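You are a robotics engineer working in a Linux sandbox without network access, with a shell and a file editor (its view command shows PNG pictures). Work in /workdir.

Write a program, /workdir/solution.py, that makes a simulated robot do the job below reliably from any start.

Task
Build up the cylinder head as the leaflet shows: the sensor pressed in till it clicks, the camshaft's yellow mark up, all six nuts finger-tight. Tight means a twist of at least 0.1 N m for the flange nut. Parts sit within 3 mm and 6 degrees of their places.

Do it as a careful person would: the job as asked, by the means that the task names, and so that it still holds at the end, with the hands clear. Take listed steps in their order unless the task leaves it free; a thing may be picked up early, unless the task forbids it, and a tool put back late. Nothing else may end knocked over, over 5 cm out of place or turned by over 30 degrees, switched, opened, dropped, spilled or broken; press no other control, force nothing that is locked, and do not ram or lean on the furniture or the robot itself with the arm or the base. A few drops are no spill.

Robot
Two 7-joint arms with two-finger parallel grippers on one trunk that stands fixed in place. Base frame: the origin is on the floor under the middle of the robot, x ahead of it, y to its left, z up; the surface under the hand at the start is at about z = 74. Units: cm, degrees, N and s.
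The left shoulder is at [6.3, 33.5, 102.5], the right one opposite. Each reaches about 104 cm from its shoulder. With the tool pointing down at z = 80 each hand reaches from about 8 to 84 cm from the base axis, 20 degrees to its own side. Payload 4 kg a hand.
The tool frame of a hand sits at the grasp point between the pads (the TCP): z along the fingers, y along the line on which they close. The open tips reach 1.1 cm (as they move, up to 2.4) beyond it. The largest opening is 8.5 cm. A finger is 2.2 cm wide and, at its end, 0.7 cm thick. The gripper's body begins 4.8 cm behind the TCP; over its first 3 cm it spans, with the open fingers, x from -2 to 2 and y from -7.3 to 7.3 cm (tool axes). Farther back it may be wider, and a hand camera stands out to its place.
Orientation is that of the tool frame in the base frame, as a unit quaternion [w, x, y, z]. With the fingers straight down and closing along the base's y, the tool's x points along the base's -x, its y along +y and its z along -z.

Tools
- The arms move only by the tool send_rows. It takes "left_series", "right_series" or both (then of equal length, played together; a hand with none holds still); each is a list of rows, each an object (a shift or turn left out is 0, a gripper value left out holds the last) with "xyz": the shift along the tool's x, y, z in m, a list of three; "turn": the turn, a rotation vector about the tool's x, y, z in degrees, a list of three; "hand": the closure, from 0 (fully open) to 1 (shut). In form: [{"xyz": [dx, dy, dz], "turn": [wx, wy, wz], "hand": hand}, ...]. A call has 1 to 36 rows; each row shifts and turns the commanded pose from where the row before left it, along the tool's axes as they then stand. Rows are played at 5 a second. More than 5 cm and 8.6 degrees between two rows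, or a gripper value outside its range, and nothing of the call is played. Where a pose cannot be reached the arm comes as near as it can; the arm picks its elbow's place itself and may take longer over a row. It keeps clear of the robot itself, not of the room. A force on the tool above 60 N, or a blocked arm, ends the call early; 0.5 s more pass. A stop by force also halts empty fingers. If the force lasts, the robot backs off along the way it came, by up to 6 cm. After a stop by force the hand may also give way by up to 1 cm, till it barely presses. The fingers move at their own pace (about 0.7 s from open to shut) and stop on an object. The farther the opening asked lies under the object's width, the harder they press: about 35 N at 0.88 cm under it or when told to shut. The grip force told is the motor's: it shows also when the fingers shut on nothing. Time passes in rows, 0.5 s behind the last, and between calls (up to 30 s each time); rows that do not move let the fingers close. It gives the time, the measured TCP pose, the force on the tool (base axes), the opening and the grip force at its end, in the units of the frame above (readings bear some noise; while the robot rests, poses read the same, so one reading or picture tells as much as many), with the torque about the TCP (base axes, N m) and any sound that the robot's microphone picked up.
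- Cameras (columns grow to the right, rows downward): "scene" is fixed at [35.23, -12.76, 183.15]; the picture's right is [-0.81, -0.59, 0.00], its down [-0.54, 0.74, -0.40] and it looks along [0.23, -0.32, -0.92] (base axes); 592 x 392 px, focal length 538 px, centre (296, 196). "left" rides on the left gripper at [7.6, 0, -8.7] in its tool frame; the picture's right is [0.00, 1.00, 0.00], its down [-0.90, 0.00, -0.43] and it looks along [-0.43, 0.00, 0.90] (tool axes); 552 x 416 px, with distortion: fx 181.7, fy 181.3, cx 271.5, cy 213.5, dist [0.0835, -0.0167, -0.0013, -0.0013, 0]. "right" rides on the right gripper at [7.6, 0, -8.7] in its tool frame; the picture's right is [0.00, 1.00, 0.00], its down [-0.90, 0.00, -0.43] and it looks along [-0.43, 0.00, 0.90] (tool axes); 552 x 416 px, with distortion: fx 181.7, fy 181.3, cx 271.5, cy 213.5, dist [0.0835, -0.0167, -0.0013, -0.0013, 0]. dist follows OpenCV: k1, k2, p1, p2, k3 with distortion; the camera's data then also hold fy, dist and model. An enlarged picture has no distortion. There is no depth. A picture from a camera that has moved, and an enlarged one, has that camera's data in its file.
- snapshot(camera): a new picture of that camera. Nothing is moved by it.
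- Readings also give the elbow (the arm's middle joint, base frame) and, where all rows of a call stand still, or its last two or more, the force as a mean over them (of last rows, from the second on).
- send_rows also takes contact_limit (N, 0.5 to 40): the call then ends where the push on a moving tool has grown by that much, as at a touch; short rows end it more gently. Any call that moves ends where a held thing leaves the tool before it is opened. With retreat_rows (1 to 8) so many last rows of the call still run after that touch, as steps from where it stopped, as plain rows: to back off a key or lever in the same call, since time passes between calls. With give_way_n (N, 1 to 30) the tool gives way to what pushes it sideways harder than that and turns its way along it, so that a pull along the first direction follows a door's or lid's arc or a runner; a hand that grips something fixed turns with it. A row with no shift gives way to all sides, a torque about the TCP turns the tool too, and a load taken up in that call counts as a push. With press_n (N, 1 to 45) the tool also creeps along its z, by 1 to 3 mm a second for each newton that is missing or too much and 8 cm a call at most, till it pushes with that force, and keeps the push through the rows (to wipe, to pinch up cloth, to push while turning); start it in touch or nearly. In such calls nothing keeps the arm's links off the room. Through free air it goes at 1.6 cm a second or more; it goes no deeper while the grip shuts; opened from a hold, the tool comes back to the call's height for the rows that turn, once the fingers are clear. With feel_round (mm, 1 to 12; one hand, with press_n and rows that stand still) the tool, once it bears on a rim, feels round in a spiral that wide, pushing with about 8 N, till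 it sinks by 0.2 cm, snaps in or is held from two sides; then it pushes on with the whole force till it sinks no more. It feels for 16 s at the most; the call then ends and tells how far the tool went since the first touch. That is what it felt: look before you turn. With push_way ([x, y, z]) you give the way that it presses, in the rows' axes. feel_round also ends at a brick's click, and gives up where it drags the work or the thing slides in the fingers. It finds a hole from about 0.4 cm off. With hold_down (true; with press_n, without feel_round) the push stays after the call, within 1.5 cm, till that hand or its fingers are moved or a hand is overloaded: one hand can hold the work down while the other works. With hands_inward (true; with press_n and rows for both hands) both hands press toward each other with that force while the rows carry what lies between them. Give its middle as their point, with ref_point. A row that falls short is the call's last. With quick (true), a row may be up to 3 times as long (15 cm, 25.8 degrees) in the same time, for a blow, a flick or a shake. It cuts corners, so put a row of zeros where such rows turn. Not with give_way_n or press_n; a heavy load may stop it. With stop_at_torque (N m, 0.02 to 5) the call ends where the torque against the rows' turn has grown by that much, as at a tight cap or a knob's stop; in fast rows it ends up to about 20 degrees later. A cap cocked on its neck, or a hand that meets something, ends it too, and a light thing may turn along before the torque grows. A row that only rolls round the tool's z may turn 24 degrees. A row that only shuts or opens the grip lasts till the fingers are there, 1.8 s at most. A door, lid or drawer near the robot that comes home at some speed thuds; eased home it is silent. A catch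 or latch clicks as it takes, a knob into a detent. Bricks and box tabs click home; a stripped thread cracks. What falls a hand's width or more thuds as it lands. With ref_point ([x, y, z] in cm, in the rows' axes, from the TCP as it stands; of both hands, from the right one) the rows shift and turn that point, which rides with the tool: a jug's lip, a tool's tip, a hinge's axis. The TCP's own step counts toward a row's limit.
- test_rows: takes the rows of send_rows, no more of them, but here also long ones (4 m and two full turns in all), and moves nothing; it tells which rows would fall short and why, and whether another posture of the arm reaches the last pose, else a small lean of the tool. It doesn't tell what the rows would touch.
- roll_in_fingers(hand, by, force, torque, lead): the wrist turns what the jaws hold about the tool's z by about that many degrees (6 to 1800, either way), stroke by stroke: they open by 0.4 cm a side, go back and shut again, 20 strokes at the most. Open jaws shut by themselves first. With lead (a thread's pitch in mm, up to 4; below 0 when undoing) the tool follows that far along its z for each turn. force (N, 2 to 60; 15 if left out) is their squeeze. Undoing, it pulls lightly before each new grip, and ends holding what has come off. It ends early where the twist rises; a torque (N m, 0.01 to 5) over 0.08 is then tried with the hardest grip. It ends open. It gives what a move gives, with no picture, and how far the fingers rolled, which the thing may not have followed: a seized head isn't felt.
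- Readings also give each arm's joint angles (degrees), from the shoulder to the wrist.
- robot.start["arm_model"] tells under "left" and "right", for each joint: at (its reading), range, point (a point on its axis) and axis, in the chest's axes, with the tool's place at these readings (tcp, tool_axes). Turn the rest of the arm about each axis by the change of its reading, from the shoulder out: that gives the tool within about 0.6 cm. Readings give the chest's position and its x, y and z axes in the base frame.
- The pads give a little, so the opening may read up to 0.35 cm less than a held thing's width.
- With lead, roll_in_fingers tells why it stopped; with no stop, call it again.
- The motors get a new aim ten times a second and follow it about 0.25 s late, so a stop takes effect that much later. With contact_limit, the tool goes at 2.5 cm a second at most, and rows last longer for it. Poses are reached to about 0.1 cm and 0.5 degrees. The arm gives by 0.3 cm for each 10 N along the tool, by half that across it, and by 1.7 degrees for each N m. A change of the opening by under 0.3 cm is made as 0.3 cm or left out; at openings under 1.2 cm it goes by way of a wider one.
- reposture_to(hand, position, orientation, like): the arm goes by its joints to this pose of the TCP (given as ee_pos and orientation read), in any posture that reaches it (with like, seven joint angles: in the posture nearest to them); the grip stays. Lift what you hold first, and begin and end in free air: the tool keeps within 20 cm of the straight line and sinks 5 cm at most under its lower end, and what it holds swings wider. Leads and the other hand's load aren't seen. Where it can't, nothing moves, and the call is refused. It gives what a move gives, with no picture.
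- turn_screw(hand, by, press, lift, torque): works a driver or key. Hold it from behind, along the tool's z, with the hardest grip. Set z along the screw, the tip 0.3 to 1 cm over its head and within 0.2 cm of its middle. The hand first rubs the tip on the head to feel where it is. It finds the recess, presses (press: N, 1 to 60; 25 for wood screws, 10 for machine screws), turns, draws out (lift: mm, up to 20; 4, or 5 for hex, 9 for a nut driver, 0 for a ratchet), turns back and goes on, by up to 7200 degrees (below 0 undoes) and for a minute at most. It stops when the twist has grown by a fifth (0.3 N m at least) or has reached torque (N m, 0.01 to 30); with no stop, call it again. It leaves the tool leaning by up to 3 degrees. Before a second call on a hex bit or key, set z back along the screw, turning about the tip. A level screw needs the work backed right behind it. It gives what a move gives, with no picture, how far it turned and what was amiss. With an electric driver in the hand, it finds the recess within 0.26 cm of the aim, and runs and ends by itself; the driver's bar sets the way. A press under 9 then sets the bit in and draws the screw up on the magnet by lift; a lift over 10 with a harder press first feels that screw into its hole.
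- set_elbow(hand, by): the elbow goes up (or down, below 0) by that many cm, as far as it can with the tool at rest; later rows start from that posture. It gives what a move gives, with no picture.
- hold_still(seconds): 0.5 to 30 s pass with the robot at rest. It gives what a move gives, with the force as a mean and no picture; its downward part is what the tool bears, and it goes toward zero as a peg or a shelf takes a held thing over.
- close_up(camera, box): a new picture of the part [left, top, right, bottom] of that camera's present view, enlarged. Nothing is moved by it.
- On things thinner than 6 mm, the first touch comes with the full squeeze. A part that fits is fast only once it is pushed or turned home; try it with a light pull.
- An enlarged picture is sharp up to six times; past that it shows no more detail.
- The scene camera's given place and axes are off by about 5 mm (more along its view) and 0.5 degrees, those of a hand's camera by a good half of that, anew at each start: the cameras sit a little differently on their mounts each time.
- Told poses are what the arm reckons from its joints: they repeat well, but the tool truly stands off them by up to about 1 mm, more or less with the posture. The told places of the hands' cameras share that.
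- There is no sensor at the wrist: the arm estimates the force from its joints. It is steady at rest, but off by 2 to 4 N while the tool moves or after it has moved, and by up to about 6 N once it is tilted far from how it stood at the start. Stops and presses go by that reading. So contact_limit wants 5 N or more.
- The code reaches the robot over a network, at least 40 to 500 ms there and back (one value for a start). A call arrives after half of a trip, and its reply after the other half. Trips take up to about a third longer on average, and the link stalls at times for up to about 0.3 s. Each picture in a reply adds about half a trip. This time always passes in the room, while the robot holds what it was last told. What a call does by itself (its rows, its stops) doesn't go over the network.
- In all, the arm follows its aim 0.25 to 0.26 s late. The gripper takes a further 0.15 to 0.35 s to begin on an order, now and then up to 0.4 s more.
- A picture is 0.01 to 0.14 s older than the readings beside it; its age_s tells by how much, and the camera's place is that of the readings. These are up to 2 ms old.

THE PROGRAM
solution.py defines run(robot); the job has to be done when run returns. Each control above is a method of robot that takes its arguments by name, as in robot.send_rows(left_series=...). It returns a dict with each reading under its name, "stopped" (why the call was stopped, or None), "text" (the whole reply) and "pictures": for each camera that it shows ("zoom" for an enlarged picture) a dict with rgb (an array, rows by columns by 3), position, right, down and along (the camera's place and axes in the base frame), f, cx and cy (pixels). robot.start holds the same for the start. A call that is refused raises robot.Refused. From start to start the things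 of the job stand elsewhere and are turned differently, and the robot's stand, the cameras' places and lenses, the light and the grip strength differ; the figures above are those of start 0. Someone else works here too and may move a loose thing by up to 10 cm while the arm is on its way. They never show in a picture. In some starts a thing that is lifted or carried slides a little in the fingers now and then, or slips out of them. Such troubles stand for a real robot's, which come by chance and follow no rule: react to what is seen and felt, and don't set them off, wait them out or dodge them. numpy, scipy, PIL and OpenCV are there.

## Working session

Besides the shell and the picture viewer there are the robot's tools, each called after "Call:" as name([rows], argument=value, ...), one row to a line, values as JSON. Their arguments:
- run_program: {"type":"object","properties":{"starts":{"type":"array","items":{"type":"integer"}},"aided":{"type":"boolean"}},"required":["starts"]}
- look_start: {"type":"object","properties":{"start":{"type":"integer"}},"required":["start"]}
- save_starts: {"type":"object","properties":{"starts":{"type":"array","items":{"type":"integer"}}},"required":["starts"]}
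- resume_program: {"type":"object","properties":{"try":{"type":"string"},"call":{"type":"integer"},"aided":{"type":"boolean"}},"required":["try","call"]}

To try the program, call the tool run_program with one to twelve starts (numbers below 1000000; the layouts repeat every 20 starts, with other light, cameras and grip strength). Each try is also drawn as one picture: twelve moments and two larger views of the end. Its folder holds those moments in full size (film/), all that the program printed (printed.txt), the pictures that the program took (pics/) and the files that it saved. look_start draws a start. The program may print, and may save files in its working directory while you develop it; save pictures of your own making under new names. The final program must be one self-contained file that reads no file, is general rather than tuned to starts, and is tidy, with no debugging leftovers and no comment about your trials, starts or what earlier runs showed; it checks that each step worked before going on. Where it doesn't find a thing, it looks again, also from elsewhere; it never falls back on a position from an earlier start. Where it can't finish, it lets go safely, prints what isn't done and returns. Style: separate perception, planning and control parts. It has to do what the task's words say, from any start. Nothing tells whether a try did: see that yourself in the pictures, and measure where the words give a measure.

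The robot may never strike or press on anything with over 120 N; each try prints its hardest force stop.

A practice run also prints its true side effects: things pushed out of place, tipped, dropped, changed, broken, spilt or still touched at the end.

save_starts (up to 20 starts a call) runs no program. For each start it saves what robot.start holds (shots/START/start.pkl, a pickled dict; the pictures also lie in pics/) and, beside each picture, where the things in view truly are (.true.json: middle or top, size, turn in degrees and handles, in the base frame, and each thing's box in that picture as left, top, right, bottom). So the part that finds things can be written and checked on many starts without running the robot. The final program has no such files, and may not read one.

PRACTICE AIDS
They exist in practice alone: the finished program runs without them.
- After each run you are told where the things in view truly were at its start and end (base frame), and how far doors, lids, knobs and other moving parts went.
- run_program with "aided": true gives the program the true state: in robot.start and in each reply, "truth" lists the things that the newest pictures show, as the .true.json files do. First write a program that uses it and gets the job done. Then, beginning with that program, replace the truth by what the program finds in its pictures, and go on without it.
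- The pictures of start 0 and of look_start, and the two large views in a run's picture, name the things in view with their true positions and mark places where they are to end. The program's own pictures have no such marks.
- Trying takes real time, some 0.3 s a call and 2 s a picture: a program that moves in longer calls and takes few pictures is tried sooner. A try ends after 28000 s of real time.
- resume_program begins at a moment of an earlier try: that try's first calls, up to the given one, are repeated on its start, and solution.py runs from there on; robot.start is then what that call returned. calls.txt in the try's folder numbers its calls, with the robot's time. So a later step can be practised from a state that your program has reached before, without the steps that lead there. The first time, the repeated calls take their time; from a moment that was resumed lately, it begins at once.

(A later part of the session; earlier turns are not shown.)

Call:
run_program(starts=[0,10], aided=true)

```text
start 0: the program ran to its end; ended at 332 s after 175 calls; force stops 0; side effects: ch sensor is still touched; picture: runs/016_start0/film.png
truly, at the start (base frame, cm): lash adjuster middle [69.2, -46.9, 75.8], turned 1.0 degrees; roller follower middle [76.1, -49.1, 74.9], turned -150.0 degrees; lash adjuster middle [82.7, -29.5, 75.8], turned 74.0 degrees; roller follower middle [83.5, -45.7, 74.9], turned -69.0 degrees; lash adjuster middle [84.9, -20.6, 75.8], turned 0.0 degrees; roller follower middle [88.7, -16.6, 74.9], turned 130.0 degrees; lash adjuster middle [48.5, -33.1, 75.8], turned 163.0 degrees; roller follower middle [41.4, -43.7, 74.9], turned 115.0 degrees; camshaft middle [40.1, -63.4, 78.1], turned 139.0 degrees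; bearing cap middle [58.0, -63.4, 74.9], turned 12.0 degrees; bearing cap middle [18.8, -60.7, 74.9], turned -61.0 degrees; bearing cap middle [31.4, -72.6, 74.9], turned 14.0 degrees; flange nut middle [37.9, -72.0, 74.6], turned 128.0 degrees; flange nut middle [28.4, -78.0, 74.6], turned -103.0 degrees; flange nut middle [48.3, -83.0, 74.6], turned -147.0 degrees; flange nut middle [31.6, -46.3, 74.6], turned -125.0 degrees
truly, at the end (base frame, cm): lash adjuster middle [58.2, -39.1, 80.8], turned 54.0 degrees; roller follower middle [59.8, -40.6, 83.1], turned -134.0 degrees; lash adjuster middle [50.8, -46.5, 80.8], turned 128.0 degrees; roller follower middle [57.3, -43.1, 83.1], turned -135.0 degrees; roller follower middle [49.9, -50.6, 83.1], turned -134.0 degrees; lash adjuster middle [55.7, -41.6, 80.8], turned -152.0 degrees; roller follower middle [52.3, -48.1, 83.1], turned -135.0 degrees; camshaft middle [40.1, -63.4, 78.1], turned 139.0 degrees; bearing cap middle [58.0, -63.4, 74.9], turned 12.0 degrees; bearing cap middle [18.8, -60.7, 74.9], turned -61.0 degrees; bearing cap middle [31.4, -72.6, 74.9], turned 14.0 degrees; flange nut middle [37.9, -72.0, 74.6], turned 128.0 degrees; flange nut middle [28.4, -78.0, 74.6], turned -103.0 degrees; flange nut middle [31.6, -46.3, 74.6], turned -125.0 degrees; flange nut middle [36.5, -48.7, 74.6], turned -47.0 degrees; flange nut middle [26.2, -68.0, 74.6], turned 49.0 degrees
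EXC Trouble('the arm did not get where it was sent')

start 10: the program ran to its end; ended at 1196 s after 399 calls; force stops 0; side effects: none; picture: runs/016_start10/film.png
truly, at the start (base frame, cm): lash adjuster middle [77.8, -5.8, 75.8], turned 122.0 degrees; roller follower middle [64.2, -15.0, 75.8], turned 73.0 degrees; lash adjuster middle [48.0, -26.0, 75.8], turned -6.0 degrees; roller follower middle [72.3, -48.0, 74.9], turned -180.0 degrees; lash adjuster middle [51.4, -56.1, 75.8], turned 97.0 degrees; roller follower middle [87.4, -31.6, 74.9], turned 79.0 degrees; lash adjuster middle [81.9, -23.4, 75.8], turned -166.0 degrees; roller follower middle [63.2, -45.2, 74.9], turned 151.0 degrees; camshaft middle [36.0, -59.0, 78.1], turned 122.0 degrees; bearing cap middle [38.9, -37.0, 74.9], turned -45.0 degrees; bearing cap middle [56.9, -59.8, 74.9], turned -91.0 degrees; bearing cap middle [28.1, -73.9, 74.9], turned 148.0 degrees; flange nut middle [15.9, -59.9, 74.6], turned 138.0 degrees; flange nut middle [14.9, -73.0, 74.6], turned -132.0 degrees; flange nut middle [32.9, -42.1, 74.6], turned -170.0 degrees; flange nut middle [28.4, -85.7, 74.6], turned 144.0 degrees
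truly, at the end (base frame, cm): lash adjuster middle [47.2, -43.0, 80.8], turned 133.0 degrees; roller follower middle [48.7, -44.6, 83.1], turned -135.0 degrees; lash adjuster middle [54.7, -35.6, 80.8], turned 27.0 degrees; roller follower middle [56.2, -37.1, 83.1], turned -135.0 degrees; lash adjuster middle [52.2, -38.1, 80.8], turned -173.0 degrees; roller follower middle [46.3, -47.0, 83.1], turned -134.0 degrees; lash adjuster middle [44.8, -45.4, 80.8], turned 106.0 degrees; roller follower middle [53.7, -39.6, 83.1], turned -135.0 degrees; camshaft middle [52.1, -41.2, 85.3], turned -135.0 degrees; bearing cap middle [51.3, -42.1, 86.2], turned 45.0 degrees; bearing cap middle [43.8, -49.5, 86.2], turned -135.0 degrees; bearing cap middle [58.7, -34.6, 86.2], turned -135.0 degrees; flange nut middle [57.0, -33.0, 87.6], turned 97.0 degrees; flange nut middle [67.6, -59.2, 74.8], turned -161.0 degrees; flange nut middle [60.4, -36.3, 87.6], turned 166.0 degrees; flange nut middle [51.0, -41.7, 87.9], turned 161.0 degrees
```

```bash
cd /workdir; cut -c1-210 runs/016_start10/log.txt | grep -v "looked" | sed "s/the force on the tool changed by as much as was asked/TOUCH/; s/{'contact_limit': 6.0}/cl/"
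```

```text
[   7   15.5]   head s 0.85 1658 [-0.45, 1.05, 0.04, 0.01, -0.01, 0.38]
[   7   15.5]   head s 0.84 1657 [-0.01, -0.0, -0.03, 0.01, -0.01, 0.0]
[  26   28.4] SURVEY [51.17, -42.29, 74.0] -135.02 {'head': 1, 'leaflet': 1, 'tray': 1, 'block': 1, 'rest': 1, 'follower': 5, 'sensor': 1, 'cap': 3, 'nut': 6, 'adjuster': 4, 'camshaft': 1} clutter [[10.54, 30.2
[  28   35.6] TAKE r adjuster[-9.07, -13.64, 1.6] up[0.0, 0.0, 1.0] s0.81 cost 1.78 w 1.2 lean 0 0 hold [0.0, 0.0, 4.4] -> [-7.0, -2.2, 5.71]
[  30   40.4]    . send_rows r 7 cl [-9.05, -13.66, 4.88] F [0.0, -0.3, 1.2] w 3.15  
[  31   41.8]    . send_rows r 4 cl [-9.07, -13.62, 4.29] F [-0.6, -0.7, 2.7] w 3.15  
[  33   44.3]   held w 1.2 F [-0.2, -0.6, -0.5] M [0.2, -0.12, -0.03]
[  34   44.3]   inhand s 0.9 [-0.01, -0.02, -0.06, 1.66, -0.12, 0.03]
[  36   47.0]   inhand s 0.76 [0.03, -0.0, -0.06, 0.01, -0.27, -0.0]
[  36   47.0]   head s 0.56 331 [-0.05, -0.02, -0.0, 0.0, -0.0, -0.01]
[  37   48.7]    . send_rows r 4 cl [-7.01, -2.32, 11.84] F [-0.5, 0.0, 0.0] w 1.2  
[  38   51.1]    . send_rows r 9 cl [-7.1, -2.27, 10.1] F [-0.4, 0.1, 0.8] w 1.2  
[  38   51.1]   put 0.11
[  42   56.6]   seated s 0.79 [-0.09, 0.04, 0.07, -0.68, -0.09, 0.06]
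[  44   62.5] TAKE r adjuster[9.79, 9.85, 1.6] up[0.0, -0.0, 1.0] s0.85 cost 1.78 w 1.2 lean 0 0 hold [0.0, 0.0, 4.4] -> [-3.5, -2.2, 5.71]
[  46   67.7]    . send_rows r 7 cl [9.8, 9.8, 4.92] F [-0.2, -1.6, 1.5] w 3.25  
[  47   69.1]    . send_rows r 4 cl [9.77, 9.8, 4.31] F [-0.6, -0.6, 1.0] w 3.25  
[  49   71.6]   held w 1.2 F [-0.4, -1.1, 0.4] M [0.32, -0.23, -0.28]
[  50   71.6]   inhand s 0.91 [-0.02, -0.01, -0.08, 1.6, -0.1, -0.0]
[  52   75.7]   inhand s 0.88 [-0.02, -0.01, 0.03, 0.18, 0.12, -0.01]
[  52   75.7]   head s 0.8 259 [-0.06, -0.02, -0.0, 0.0, 0.0, -0.12]
[  53   77.2]    . send_rows r 4 cl [-3.61, -2.31, 11.97] F [0.0, -0.7, 0.3] w 1.2  
[  54   79.6]    . send_rows r 9 cl [-3.57, -2.33, 10.07] F [0.2, -0.1, -0.1] w 1.2  
[  54   79.6]   put 0.02
[  58   84.2]   seated s 0.83 [0.01, 0.05, -0.0, 0.37, 0.33, 0.01]
[  60   87.8] TAKE r adjuster[-44.46, -6.79, 1.61] up[0.0, -0.0, 1.0] s0.80 cost 2.03 w 1.2 lean 15 15 hold [-0.39, -0.0, 4.46] -> [3.5, -2.2, 5.6]
[  62   92.7]    . send_rows r 7 cl [-43.68, -6.95, 4.89] F [-0.5, -1.1, 0.7] w 3.2  
[  63   94.0]    . send_rows r 4 cl [-43.74, -6.96, 4.34] F [-0.3, -0.7, 0.1] w 3.2  
[  65   96.5]   held w 1.2 F [-0.6, -0.8, -0.3] M [0.12, -0.07, -0.17]
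[  66   96.5]   inhand s 0.84 [0.03, -0.03, 0.0, 2.29, -0.06, 0.69]
[  68  100.6]   inhand s 0.86 [0.02, -0.0, -0.03, 0.07, 0.06, 0.02]
[  68  100.6]   head s 0.0 0 [0.0, -0.0, 0.0, 0.0, 0.0, 0.0]
[  69  102.1]    . send_rows r 4 cl [4.26, -2.28, 12.07] F [-0.5, -0.4, 1.2] w 1.2  
[  70  104.5]    . send_rows r 9 cl [4.2, -2.35, 10.04] F [0.0, 1.3, 1.8] w 1.2  
[  70  104.5]   put 0.03
[  74  109.1]   seated s 0.85 [-0.04, -0.03, -0.04, -0.19, 1.16, -0.08]
[  76  112.6] TAKE r adjuster[-35.01, 8.45, 1.6] up[0.0, 0.0, 1.0] s0.83 cost 2.29 w 1.2 lean 15 15 hold [-0.39, -0.0, 4.46] -> [7.0, -2.2, 5.6]
[  78  119.5]    . send_rows r 7 cl [-34.5, 7.89, 4.91] F [0.4, -0.5, 1.6] w 3.15  
[  79  120.8]    . send_rows r 4 cl [-34.55, 7.82, 4.38] F [-0.4, -0.9, 1.3] w 3.15  
[  81  123.1]   held w 1.2 F [-0.3, -1.1, 0.6] M [0.06, -0.08, 0.0]
[  82  123.1]   inhand s 0.8 [-0.06, 0.02, -0.03, -1.04, 0.09, -0.29]
[  84  127.2]   inhand s 0.85 [0.0, 0.0, -0.0, -0.07, 0.06, -0.07]
[  84  127.2]   head s 0.58 368 [-0.04, -0.06, -0.02, -0.0, 0.0, -0.04]
[  85  128.7]    . send_rows r 4 cl [6.45, -2.8, 12.04] F [-0.8, -1.0, 0.0] w 1.2  
[  86  131.3]    . send_rows r 9 cl [6.46, -2.8, 10.08] F [1.2, 3.0, 0.5] w 1.2  
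[  86  131.3]   put 0.05
[  90  135.9]   seated s 0.87 [-0.02, -0.08, 0.02, 0.25, 0.23, 0.03]
[  92  140.6] TAKE r follower[-10.73, 19.01, 0.62] up[-0.0, -0.0, 1.0] s0.85 cost 1.52 w 5.9 lean 0 0 hold [0.5, 0.0, 2.14] -> [-7.0, 0.0, 8.2]
[  94  145.2]    . send_rows r 7 cl [-10.28, 18.74, 2.69] F [0.1, -0.6, 0.0] w 7.92  
[  95  146.5]    . send_rows r 4 cl [-10.35, 18.7, 2.12] F [0.4, -1.1, 1.3] w 7.92  
[  97  149.6]   held w 5.88 F [0.1, -0.7, 0.2] M [0.04, -0.18, -0.21]
[  98  149.6]   inhand s 0.85 [0.0, 0.02, -0.04, 0.28, 0.31, 0.34]
[ 100  152.7]   inhand s 0.85 [-0.0, 0.02, 0.0, 0.61, 0.06, 0.42]
[ 100  152.7]   head s 0.66 444 [-0.05, -0.03, -0.03, 0.02, 0.0, -0.02]
[ 101  154.2]    . send_rows r 4 cl [-6.59, -0.1, 11.25] F [-0.6, -0.4, 0.0] w 5.88  
[ 102  156.1]    . send_rows r 6 cl [-6.64, -0.08, 10.4] F [0.3, -0.3, 1.2] w 5.88 stopped in row 6 (right hand): the force on the tool changed 
[ 102  156.1]   put 0.1
[ 106  160.3]   seated s 0.83 [0.0, 0.07, -0.03, -0.85, 0.08, 0.02]
[ 108  163.7] TAKE r follower[-6.27, 10.64, 0.63] up[-0.0, -0.0, 1.0] s0.84 cost 1.52 w 5.9 lean 0 0 hold [-0.5, -0.0, 2.14] -> [-3.5, 0.0, 8.2]
[ 110  168.2]    . send_rows r 7 cl [-6.28, 11.15, 2.75] F [-0.3, -0.3, 0.9] w 7.92  
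[ 111  169.6]    . send_rows r 4 cl [-6.35, 11.09, 2.13] F [-0.1, -0.2, 0.7] w 7.92  
[ 113  172.6]   held w 5.88 F [-0.8, -0.4, 0.4] M [0.19, -0.13, -0.15]
[ 114  172.6]   inhand s 0.85 [-0.02, 0.03, -0.02, -0.09, 0.4, -0.09]
[ 116  176.3]   inhand s 0.84 [0.01, -0.0, -0.01, 0.27, -0.04, 0.17]
[ 116  176.3]   head s 0.68 407 [-0.02, -0.01, -0.02, 0.01, 0.0, 0.01]
[ 117  177.8]    . send_rows r 4 cl [-4.03, -0.09, 11.23] F [0.6, -0.1, 0.2] w 5.88  
[ 118  179.6]    . send_rows r 6 cl [-4.1, -0.04, 10.33] F [-1.3, 0.1, 4.8] w 5.88  
[ 118  179.6]   put 0.01
[ 122  184.4]   seated s 0.81 [-0.01, 0.06, -0.06, -0.63, 0.02, -0.12]
[ 124  187.3] TAKE r follower[-28.4, -9.85, 1.4] up[0.0, -0.0, 1.0] s0.79 cost 1.76 w 5.9 lean 0 0 hold [-0.5, -0.0, 2.14] -> [3.5, 0.0, 8.2]
[ 126  192.1]    . send_rows r 7 cl [-28.81, -10.23, 3.42] F [-0.4, -0.8, 1.1] w 7.92  
[ 127  193.5]    . send_rows r 4 cl [-28.75, -10.21, 2.96] F [0.8, -0.5, -0.1] w 7.92  
[ 129  196.3]   held w 5.88 F [-0.1, -0.3, -0.5] M [0.14, 0.02, -0.07]
[ 130  196.3]   inhand s 0.84 [0.13, -0.03, -0.12, -0.19, 0.41, -0.13]
[ 132  203.2]   inhand s 0.82 [0.01, -0.01, -0.01, 0.02, -0.01, 0.05]
[ 132  203.2]   head s 0.0 0 [-0.0, -0.0, 0.0, 0.0, 0.0, 0.0]
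[ 133  204.7]    . send_rows r 4 cl [3.83, 0.0, 11.24] F [-0.3, 0.3, 0.1] w 5.88  
[ 134  206.4]    . send_rows r 6 cl [3.83, -0.06, 10.32] F [0.6, 0.4, 5.0] w 5.88  
[ 134  206.4]   put 0.03
[ 138  211.3]   seated s 0.85 [-0.01, -0.13, -0.04, -1.18, -0.3, 0.23]
[ 140  217.7] TAKE r follower[-33.06, 18.25, 0.65] up[-0.0, -0.0, 1.0] s0.85 cost 5.28 w 1.4 lean 15 15 hold [1.84, 0.0, 3.46] -> [20.07, 21.13, 0.0]
[ 142  224.2]    . send_rows r 7 cl [-31.49, 15.91, 3.44] F [-0.7, -0.6, 0.3] w 3.4  
[ 143  225.5]    . send_rows r 4 cl [-31.54, 15.96, 2.85] F [-0.8, -0.6, 0.7] w 3.4  
[ 145  228.1]   held w 1.4 F [-0.8, -1.0, 0.5] M [0.21, -0.12, -0.08]
[ 146  228.1]   inhand s 0.84 [-0.06, -0.01, 0.06, 0.43, 0.25, 0.03]
[ 148  232.0]   inhand s 0.89 [-0.02, 0.01, 0.04, -0.15, 1.52, -0.26]
[ 149  233.5]    . send_rows r 4 cl [21.84, 19.33, 3.55] F [-0.3, -0.4, -1.8] w 1.4  
[ 150  235.2]    . send_rows r 5 cl [21.88, 19.38, 3.03] F [-1.5, -0.4, 1.2] w 1.4 stopped in row 5 (right hand): the force on the tool changed 
[ 150  235.2]   put -0.02
[ 154  242.3] TAKE r follower[20.1, 21.26, 0.65] up[-0.0, 0.0, 1.0] s0.84 cost 1.77 w 5.9 lean 15 15 hold [0.1, 0.0, 2.44] -> [7.0, -0.0, 8.2]
[ 156  246.8]    . send_rows r 7 cl [20.52, 21.58, 2.92] F [-0.1, -2.0, 0.5] w 7.92  
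[ 157  248.2]    . send_rows r 4 cl [20.48, 21.54, 2.39] F [-0.3, -2.1, -0.2] w 7.92  
[ 159  251.2]   held w 5.88 F [0.7, -1.4, -1.5] M [0.3, 0.07, -0.07]
[ 160  251.2]   inhand s 0.85 [-0.03, 0.04, 0.01, -0.41, 0.46, 0.08]
[ 162  256.3]   inhand s 0.81 [0.02, -0.0, -0.03, 0.31, -0.12, 0.18]
[ 162  256.3]   head s 0.84 406 [-0.07, -0.03, -0.03, 0.01, 0.01, 0.12]
[ 163  257.8]    . send_rows r 4 cl [6.48, -0.1, 11.48] F [0.7, -0.3, 0.3] w 5.88  
[ 164  259.5]    . send_rows r 6 cl [6.36, -0.1, 10.59] F [-0.3, 0.2, 4.6] w 5.88  
[ 164  259.5]   put 0.05
[ 168  264.4]   seated s 0.83 [-0.02, 0.04, 0.03, -0.99, 0.17, -0.11]
[ 170  269.7] TAKE r sensor[-15.6, 11.46, 0.9] up[-1.0, 0.0, 0.0] s0.80 cost 6.21 w 1.9 lean 0 0 hold [1.25, 0.0, 1.84] -> [18.23, 20.14, 0.94]
[ 172  276.6]    . send_rows r 7 cl [-15.31, 11.49, 3.27] F [0.5, -0.7, 0.1] w 3.88  
[ 173  277.9]    . send_rows r 4 cl [-15.39, 11.37, 2.8] F [-0.4, -1.8, 0.7] w 3.88  
[ 175  280.2]   held w 1.88 F [0.3, -1.2, -1.8] M [0.24, -0.11, -0.06]
[ 176  280.2]   inhand s 0.88 [-0.0, -0.0, 0.06, 0.04, -0.51, 0.12]
[ 178  283.7]   inhand s 0.88 [0.0, 0.0, -0.01, -0.03, 0.07, -0.12]
[ 179  285.2]    . send_rows r 4 cl [19.4, 20.48, 3.31] F [0.2, -0.4, -0.1] w 1.88  
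[ 180  286.8]    . send_rows r 5 cl [19.43, 20.42, 2.79] F [0.0, -1.4, 3.0] w 1.88  
[ 180  286.8]   put -0.09
[ 184  291.9] TAKE r sensor[19.15, 20.47, 0.93] up[-1.0, -0.0, 0.0] s0.70 cost 3.13 w 1.9 lean 60 30 hold [0.13, 0.0, 3.12] -> [8.8, 4.6, 8.45]
[ 186  297.6]    . send_rows r 7 cl [20.86, 20.92, 2.99] F [0.5, -2.9, 0.5] w 3.88  
[ 187  299.0]    . send_rows r 4 cl [20.82, 20.86, 2.45] F [0.0, -2.6, 0.8] w 3.92  
[ 189  301.5]   held w 1.88 F [-0.1, -2.5, 0.9] M [0.16, 0.22, 0.28]
[ 190  301.5]   inhand s 0.76 [0.03, -0.0, 0.09, 0.02, 1.11, 0.01]
[ 192  306.4]   inhand s 0.76 [-0.0, 0.02, 0.01, 0.07, 0.15, -0.18]
[ 192  306.4]   head s 0.79 265 [-0.07, -0.03, -0.01, 0.0, -0.0, 0.12]
[ 193  307.9]    . send_rows r 4 cl [8.09, 6.11, 13.29] F [0.4, -0.5, -0.1] w 1.88  
[ 194  310.4]    . send_rows r 10 cl [8.06, 6.01, 11.4] F [0.3, -0.6, 1.3] w 1.88 stopped in row 10 (right hand): the force on the tool change 
[ 194  310.4]   put 0.13
[ 198  315.2]   seated s 0.92 [0.04, -0.0, 0.04, 0.47, 0.44, 0.17]
[ 200  320.4]    . send_rows r 9 cl [8.7, 4.57, 14.5] F [-0.5, 0.2, 2.3] w 0.0  
[ 201  322.5]    . send_rows r 8 {'press_n': 30} [8.68, 4.56, 14.38] F [-8.3, 1.7, 30.1] w 0.0  {'heard': 'snap'}
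[ 204  326.8] TAKE r camshaft[23.03, 2.27, 3.9] up[-0.0, 0.01, 1.0] s0.72 cost 1.59 w 3.0 lean 0 0 hold [-3.5, 0.21, 1.92] -> [0.0, 0.0, 11.3]
[ 206  331.9]    . send_rows r 7 cl [23.11, 3.34, 6.41] F [-0.3, -0.9, 0.3] w 5.0  
[ 207  333.2]    . send_rows r 4 cl [22.95, 3.29, 5.84] F [-0.4, -0.7, 0.2] w 5.0  
[ 209  336.2]   held w 3.0 F [0.4, -1.5, -6.7] M [0.06, -0.05, -0.11]
[ 210  336.2]   inhand s 0.88 [-0.03, -0.01, -0.12, 0.12, 0.48, -0.11]
[ 212  342.2]   inhand s 0.33 [0.08, -0.01, 0.14, -0.03, -0.34, 0.32]
[ 212  342.2]   head s 0.78 496 [-0.1, 0.02, -0.0, 0.0, -0.0, 0.0]
[ 213  343.7]    . send_rows r 4 cl [-3.56, -0.3, 18.22] F [-0.3, -1.3, -6.2] w 2.6  
[ 214  348.1]    . send_rows r 20 cl [-3.56, -0.1, 13.42] F [1.3, -0.9, -4.1] w 2.6 stopped in row 19 (right hand): the force on the tool change 
[ 214  348.1]   put 0.18
[ 218  353.7]   seated s 0.66 [0.11, 0.05, -0.11, 0.02, -0.03, 0.08]
[ 220  357.3] TAKE r cap[8.54, 16.47, 0.95] up[-0.0, -0.0, 1.0] s0.90 cost 1.16 w 1.8 lean 0 0 hold [0.0, 0.0, 3.64] -> [10.5, 0.0, 11.47]
[ 222  362.3]    . send_rows r 7 cl [8.56, 16.47, 4.23] F [-0.6, -0.7, 0.5] w 3.85  
[ 223  363.6]    . send_rows r 4 cl [8.54, 16.49, 3.61] F [0.0, -0.2, -1.2] w 3.85  
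[ 225  366.1]   held w 1.8 F [0.8, -1.9, -1.4] M [0.33, 0.1, -0.14]
[ 226  366.1]   inhand s 0.93 [-0.03, 0.0, 0.16, -0.13, -0.94, -0.3]
[ 228  368.8]   inhand s 0.93 [0.0, -0.0, -0.0, 0.0, -0.06, -0.06]
[ 228  368.8]   head s 0.77 144 [-0.05, -0.1, -0.01, 0.0, 0.0, -0.16]
[ 229  370.3]    . send_rows r 4 cl [10.43, -0.0, 18.5] F [0.0, -0.9, -0.9] w 1.8  
[ 230  373.5]    . send_rows r 13 cl [10.44, -0.11, 15.27] F [-0.7, -1.7, -0.7] w 1.8  
[ 230  373.5]   put -0.01
[ 234  378.7]   seated s 0.86 [0.03, 0.03, -0.06, -0.67, 1.72, 0.09]
[ 236  381.8] TAKE r cap[38.82, 5.97, 0.93] up[0.0, -0.0, 1.0] s0.83 cost 1.18 w 6.6 lean 0 0 hold [0.0, -0.0, 2.2] -> [-10.5, 0.0, 11.3]
[ 238  385.9]    . send_rows r 7 cl [38.91, 5.97, 2.75] F [0.6, -1.6, 0.4] w 8.53  
[ 239  387.3]    . send_rows r 4 cl [38.76, 6.04, 2.18] F [0.3, -1.2, 0.8] w 8.53  
[ 241  390.4]   held w 6.6 F [0.4, -1.1, -1.2] M [0.18, 0.01, -0.17]
[ 242  390.4]   inhand s 0.89 [-0.1, -0.0, 0.08, -0.43, -0.66, -0.23]
[ 244  394.3]   inhand s 0.9 [0.0, 0.0, 0.01, 0.02, 0.2, -0.11]
[ 244  394.3]   head s 0.86 496 [-0.08, 0.01, 0.01, 0.02, 0.0, 0.06]
[ 245  395.8]    . send_rows r 4 cl [-10.72, 0.02, 17.09] F [0.7, -1.3, -0.8] w 6.6  
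[ 246  399.4]    . send_rows r 15 cl [-10.73, -0.02, 13.49] F [-1.4, -3.9, 1.0] w 6.6  
[ 246  399.4]   put -0.18
[ 250  404.4]   seated s 0.82 [-0.09, 0.02, -0.06, -0.11, 0.04, -0.06]
[ 252  408.5] TAKE r cap[5.12, -12.44, 0.92] up[0.0, -0.0, 1.0] s0.83 cost 1.57 w 6.6 lean 0 0 hold [0.5, 0.0, 2.2] -> [-0.0, -0.0, 11.3]
[ 254  412.6]    . send_rows r 7 cl [5.09, -12.86, 2.77] F [0.2, -0.8, 0.3] w 8.53  
[ 255  414.0]    . send_rows r 4 cl [5.12, -12.98, 2.11] F [-0.1, -1.1, -0.2] w 8.53  
[ 257  417.0]   held w 6.6 F [1.3, -0.7, -0.7] M [0.09, -0.04, -0.2]
[ 258  417.0]   inhand s 0.92 [-0.12, -0.0, 0.08, 0.12, -0.66, -0.24]
[ 260  420.7]   inhand s 0.89 [-0.0, 0.0, 0.02, -0.08, 0.35, -0.02]
[ 260  420.7]   head s 0.85 331 [-0.08, -0.01, -0.0, 0.01, 0.0, 0.12]
[ 261  422.2]    . send_rows r 4 cl [0.32, -0.09, 16.95] F [-1.1, -1.7, 0.6] w 6.6  
[ 262  425.6]    . send_rows r 14 cl [0.36, -0.04, 13.43] F [-3.6, -0.4, 2.9] w 6.6  
[ 262  425.6]   put -0.16
[ 266  430.6]   seated s 0.83 [-0.12, 0.02, -0.08, -0.24, 0.28, -0.34]
[ 268  435.6] TAKE r nut[47.48, -3.99, 0.49] up[-0.0, 0.0, 1.0] s0.89 cost 1.01 w 1.3 lean 0 0 hold [-0.0, 0.0, 2.8] -> [-0.0, 2.4, 13.8]
[ 270  440.6]    . send_rows r 7 cl [47.53, -4.01, 3.42] F [0.0, -1.4, 1.1] w 3.33  
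[ 271  442.0]    . send_rows r 4 cl [47.48, -4.01, 2.76] F [0.0, 0.1, 0.7] w 3.33  
[ 273  444.5]   held w 1.27 F [1.1, -1.4, -0.4] M [0.27, 0.05, -0.12]
[ 274  444.5]   inhand s 0.94 [-0.22, -0.0, 0.26, -0.07, -3.08, -0.07]
[ 276  448.2]   inhand s 0.83 [-0.08, 0.0, 0.1, 0.03, -0.14, 0.02]
[ 276  448.2]   head s 0.93 288 [-0.05, -0.03, -0.01, 0.01, -0.0, -0.1]
[ 277  449.7]    . send_rows r 4 cl [-0.12, 2.52, 17.8] F [-0.1, -0.7, 1.1] w 1.27  
[ 278  451.4]    . send_rows r 6 cl [-0.23, 2.48, 17.17] F [-0.1, -0.8, 0.7] w 1.27 stopped in row 6 (right hand): the force on the tool changed 
[ 278  451.4]   put 0.23
[ 279  452.6]    . send_rows r 1  [-0.23, 2.49, 17.17] F [-0.1, -0.9, 0.5] w 1.93  {'heard': 'thud'}
[ 282  456.2]   seated s 0.36 [-0.05, 0.39, -0.18, 2.68, 3.51, -0.26]
[ 284  460.4] TAKE r nut[46.94, 14.46, 0.48] up[0.0, -0.0, 1.0] s0.85 cost 1.01 w 1.3 lean 0 0 hold [0.0, 0.0, 2.8] -> [-0.0, -2.4, 13.8]
[ 286  465.1]    . send_rows r 7 cl [46.93, 14.45, 3.37] F [-0.1, -0.3, 0.6] w 3.33  
[ 287  466.5]    . send_rows r 4 cl [46.93, 14.49, 2.76] F [0.3, 0.1, 0.4] w 3.33  
[ 289  468.8]   held w 1.27 F [0.2, -0.9, 0.1] M [0.21, -0.14, -0.12]
[ 290  468.8]   inhand s 0.98 [-0.15, 0.0, 0.29, 0.09, -2.64, 0.09]
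[ 292  472.7]   inhand s 0.86 [-0.06, -0.0, 0.08, -0.1, -0.25, 0.1]
[ 292  472.7]   head s 0.83 161 [-0.02, -0.02, -0.0, 0.0, -0.0, -0.07]
[ 293  474.2]    . send_rows r 4 cl [-0.15, -2.35, 17.84] F [-0.4, -0.7, 1.1] w 1.27  
[ 294  475.9]    . send_rows r 6 cl [-0.07, -2.28, 17.21] F [-0.5, -1.7, 1.0] w 1.27 stopped in row 6 (right hand): the force on the tool changed 
[ 294  475.9]   put 0.24
[ 298  480.9]   seated s 0.34 [-0.2, 0.03, -0.15, -0.4, -4.52, -0.09]
[ 300  484.4] TAKE r nut[39.01, -3.33, 0.48] up[-0.0, 0.0, 1.0] s0.87 cost 1.04 w 1.3 lean 0 0 hold [0.0, -0.0, 2.8] -> [10.5, -2.4, 13.8]
[ 302  489.4]    . send_rows r 7 cl [38.98, -3.29, 3.42] F [0.3, -0.8, -0.4] w 3.27  
[ 303  490.7]    . send_rows r 4 cl [39.0, -3.32, 2.73] F [0.0, -0.9, 0.1] w 3.27  
[ 305  493.2]   held w 1.27 F [0.2, -2.4, 0.1] M [0.52, -0.03, 0.09]
[ 306  493.2]   inhand s 0.9 [-0.14, -0.0, 0.15, -0.04, -4.25, -0.08]
[ 308  496.1]   inhand s 0.89 [-0.12, -0.01, 0.21, 0.01, 0.65, 0.25]
[ 308  496.1]   head s 0.81 127 [0.02, -0.05, 0.01, -0.0, 0.0, -0.06]
[ 309  497.6]    . send_rows r 4 cl [10.54, -2.35, 17.79] F [1.0, -1.2, 1.4] w 1.27  
[ 310  499.2]    . send_rows r 6 cl [10.45, -2.37, 17.15] F [-0.3, -0.2, 0.6] w 1.27 stopped in row 5 (right hand): the force on the tool changed 
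[ 310  499.2]   put 0.21
[ 314  504.4]   seated s 0.28 [-0.03, 0.19, -0.1, 1.3, 3.23, 1.57]
[ 316  507.7] TAKE r nut[33.34, -12.96, 0.49] up[-0.0, 0.0, 1.0] s0.89 cost 1.25 w 1.3 lean 15 15 hold [0.67, -0.0, 2.86] -> [10.5, 2.4, 13.8]
[ 318  512.8]    . send_rows r 7 cl [33.43, -12.86, 3.63] F [0.5, -1.9, 0.5] w 3.33  
[ 319  514.1]    . send_rows r 4 cl [33.37, -12.89, 2.89] F [-0.8, -0.9, 0.9] w 3.33  
[ 321  516.5]   held w 1.27 F [-0.2, -1.4, 0.4] M [0.09, 0.08, 0.05]
[ 322  516.5]   inhand s 0.84 [-0.05, 0.0, 0.12, -0.02, -1.4, -0.18]
[ 324  519.5]   inhand s 0.87 [-0.07, 0.01, 0.1, 0.17, -0.29, -0.36]
[ 324  519.5]   head s 0.77 146 [-0.03, -0.02, 0.0, -0.0, 0.0, 0.01]
[ 325  521.0]    . send_rows r 4 cl [10.33, 2.6, 17.8] F [-0.8, -0.8, 0.2] w 1.27  
[ 326  522.6]    . send_rows r 6 cl [10.32, 2.51, 17.25] F [-0.7, -1.5, 0.3] w 1.27 stopped in row 5 (right hand): the force on the tool changed 
[ 326  522.6]   put 0.36
[ 330  527.9]   seated s 0.92 [-0.01, -0.05, 0.07, 1.63, -1.14, -5.57]
[ 332  530.5] TAKE r nut[12.96, -13.07, 0.49] up[-0.0, 0.0, 1.0] s0.87 cost 1.25 w 1.3 lean 15 15 hold [0.67, 0.0, 2.86] -> [-10.5, 2.4, 13.8]
[ 334  535.4]    . send_rows r 7 cl [12.9, -13.01, 3.53] F [-0.2, -0.3, -0.2] w 3.25  
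[ 335  536.8]    . send_rows r 4 cl [12.91, -13.01, 2.87] F [-0.6, 1.0, 1.3] w 3.25  
[ 337  539.1]   held w 1.27 F [0.5, -0.6, 0.2] M [0.21, -0.04, -0.11]
[ 338  539.1]   inhand s 0.89 [-0.0, 0.0, 0.11, -0.08, -1.37, 0.1]
[ 340  542.2]   inhand s 0.79 [-0.05, -0.0, -0.02, 0.01, 0.86, 0.1]
[ 340  542.2]   head s 0.84 212 [-0.03, -0.02, 0.0, 0.0, -0.0, 0.13]
[ 341  543.7]    . send_rows r 4 cl [-10.59, 2.53, 17.59] F [0.2, -1.2, 0.6] w 1.27  
[ 342  545.5]    . send_rows r 6 cl [-10.61, 2.36, 16.66] F [-2.3, 0.5, 2.9] w 1.27  
[ 342  545.5]   put -0.09
[ 346  551.0]   seated s 0.87 [0.03, -0.01, -0.07, 1.59, 2.5, -0.11]
[ 348  554.8] TAKE r nut[37.51, -12.62, 0.49] up[0.0, 0.0, 1.0] s0.87 cost 1.25 w 1.3 lean 15 15 hold [0.67, 0.0, 2.86] -> [-10.5, -2.4, 13.8]
[ 350  559.6]    . send_rows r 7 cl [37.48, -12.49, 3.59] F [0.0, -1.5, -0.1] w 3.27  
[ 351  561.0]    . send_rows r 4 cl [37.55, -12.54, 2.84] F [0.3, -0.9, 0.8] w 3.27  
[ 353  563.5]   held w 1.27 F [-0.3, -0.4, -0.4] M [0.16, -0.02, -0.13]
[ 354  563.5]   inhand s 0.81 [-0.08, -0.01, 0.05, 0.09, -0.42, 0.01]
[ 356  567.6]   inhand s 0.72 [-0.02, 0.01, 0.02, 0.13, 0.17, -0.12]
[ 356  567.6]   head s 0.83 105 [-0.04, -0.02, 0.0, 0.0, -0.0, -0.09]
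[ 357  569.1]    . send_rows r 4 cl [-10.61, -2.22, 17.58] F [-0.3, -1.0, -0.3] w 1.27  
[ 358  570.6]    . send_rows r 6 cl [-10.66, -2.32, 16.84] F [-1.9, 2.5, 1.2] w 1.27 stopped in row 5 (right hand): the force on the tool changed 
[ 358  570.6]   put 0.11
[ 362  576.3]   seated s 0.87 [0.01, 0.01, -0.16, 1.22, -1.27, 1.95]
[ 364  580.8]    . send_rows r 5 cl [-0.02, 2.37, 17.18] F [0.0, -1.4, 0.6] w 2.65  
[ 365  582.2]    . send_rows r 4 cl [-0.01, 2.38, 16.61] F [0.0, -1.0, 1.6] w 2.65  
[ 366  607.5]    . roll_in_f r 0 {'hand': 'right', 'by': 1800, 'lead': 1.25, 'torque': 0.2} [-0.07, 2.29, 16.53] F [-0.3, -1.1, 0.8] w 1.15 the twist at the wrist rose to the torque asked for {'fingers rolled':
[ 369  613.9]    . send_rows r 5 cl [-0.03, -2.44, 17.21] F [-0.1, -0.8, 0.8] w 2.55  
[ 370  615.2]    . send_rows r 4 cl [0.02, -2.37, 16.64] F [-0.5, -1.4, 0.9] w 2.55  
[ 371  630.1]    . roll_in_f r 0 {'hand': 'right', 'by': 1800, 'lead': 1.25, 'torque': 0.2} [-0.03, -2.43, 16.85] F [1.0, -0.2, 0.2] w 0.0 the grip shut on nothing {'fingers rolled': 11.0, 'strokes': 1}
[ 374  635.6]    . send_rows r 5 cl [10.5, -2.44, 17.22] F [-1.1, 0.5, 1.3] w 2.6  
[ 375  637.0]    . send_rows r 4 cl [10.53, -2.42, 16.59] F [-0.3, -0.3, 1.5] w 2.6  
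[ 376  638.8]    . roll_in_f r 0 {'hand': 'right', 'by': 1800, 'lead': 1.25, 'torque': 0.2} [10.47, -2.46, 16.76] F [1.0, -0.7, 1.0] w 0.0 the grip shut on nothing {'fingers rolled': 0.0, 'strokes': 0}
[ 379  643.9]    . send_rows r 5 cl [10.45, 2.41, 17.18] F [-0.6, -0.9, 0.8] w 2.6  
[ 380  645.3]    . send_rows r 4 cl [10.46, 2.35, 16.65] F [0.2, -1.8, 1.2] w 2.6  
[ 381  709.0]    . roll_in_f r 0 {'hand': 'right', 'by': 1800, 'lead': 1.25, 'torque': 0.2} [10.32, 2.21, 16.52] F [-1.2, 0.2, 0.7] w 2.12  {'fingers rolled': 950.0, 'strokes': 6}
[ 382  780.3]    . roll_in_f r 0 {'hand': 'right', 'by': 1800, 'lead': 1.25, 'torque': 0.2} [10.37, 2.25, 16.33] F [-0.5, -0.4, 0.3] w 2.12  {'fingers rolled': 900.0, 'strokes': 6}
[ 383  818.5]    . roll_in_f r 0 {'hand': 'right', 'by': 1800, 'lead': 1.25, 'torque': 0.2} [10.39, 2.22, 16.32] F [-0.1, -1.7, 1.1] w 2.05 the twist at the wrist rose to the torque asked for {'fingers rolled':
[ 386  826.5]    . send_rows r 5 cl [-10.56, 2.44, 17.23] F [-0.9, -0.7, 1.1] w 2.65  
[ 387  827.9]    . send_rows r 4 cl [-10.5, 2.39, 16.6] F [-0.2, -1.2, 0.8] w 2.65  
[ 388  889.6]    . roll_in_f r 0 {'hand': 'right', 'by': 1800, 'lead': 1.25, 'torque': 0.2} [-10.6, 2.28, 16.41] F [-0.1, -0.8, 1.9] w 2.12  {'fingers rolled': 900.0, 'strokes': 6}
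[ 389  960.3]    . roll_in_f r 0 {'hand': 'right', 'by': 1800, 'lead': 1.25, 'torque': 0.2} [-10.65, 2.27, 16.22] F [0.1, -0.9, 0.4] w 2.12  {'fingers rolled': 900.0, 'strokes': 6}
[ 390  999.2]    . roll_in_f r 0 {'hand': 'right', 'by': 1800, 'lead': 1.25, 'torque': 0.2} [-10.63, 2.28, 16.07] F [0.1, -0.6, 1.0] w 2.12 the twist at the wrist rose to the torque asked for {'fingers rolled':
[ 393 1006.5]    . send_rows r 5 cl [-10.57, -2.43, 17.17] F [0.4, -1.4, 1.5] w 2.65  
[ 394 1007.9]    . send_rows r 4 cl [-10.54, -2.44, 16.61] F [0.2, -1.8, 1.8] w 2.65  
[ 395 1069.9]    . roll_in_f r 0 {'hand': 'right', 'by': 1800, 'lead': 1.25, 'torque': 0.2} [-10.66, -2.46, 16.51] F [-0.9, -1.3, 1.4] w 2.12  {'fingers rolled': 910.0, 'strokes': 6}
[ 396 1140.5]    . roll_in_f r 0 {'hand': 'right', 'by': 1800, 'lead': 1.25, 'torque': 0.2} [-10.63, -2.49, 16.28] F [-0.1, -1.2, 1.9] w 2.12  {'fingers rolled': 900.0, 'strokes': 6}
[ 397 1190.0]    . roll_in_f r 0 {'hand': 'right', 'by': 1800, 'lead': 1.25, 'torque': 0.2} [-10.61, -2.44, 16.21] F [-0.7, -2.0, 2.0] w 2.12 the twist at the wrist rose to the torque asked for {'fingers rolled
[ 399 1195.6] END real 1047 cpu 38
```

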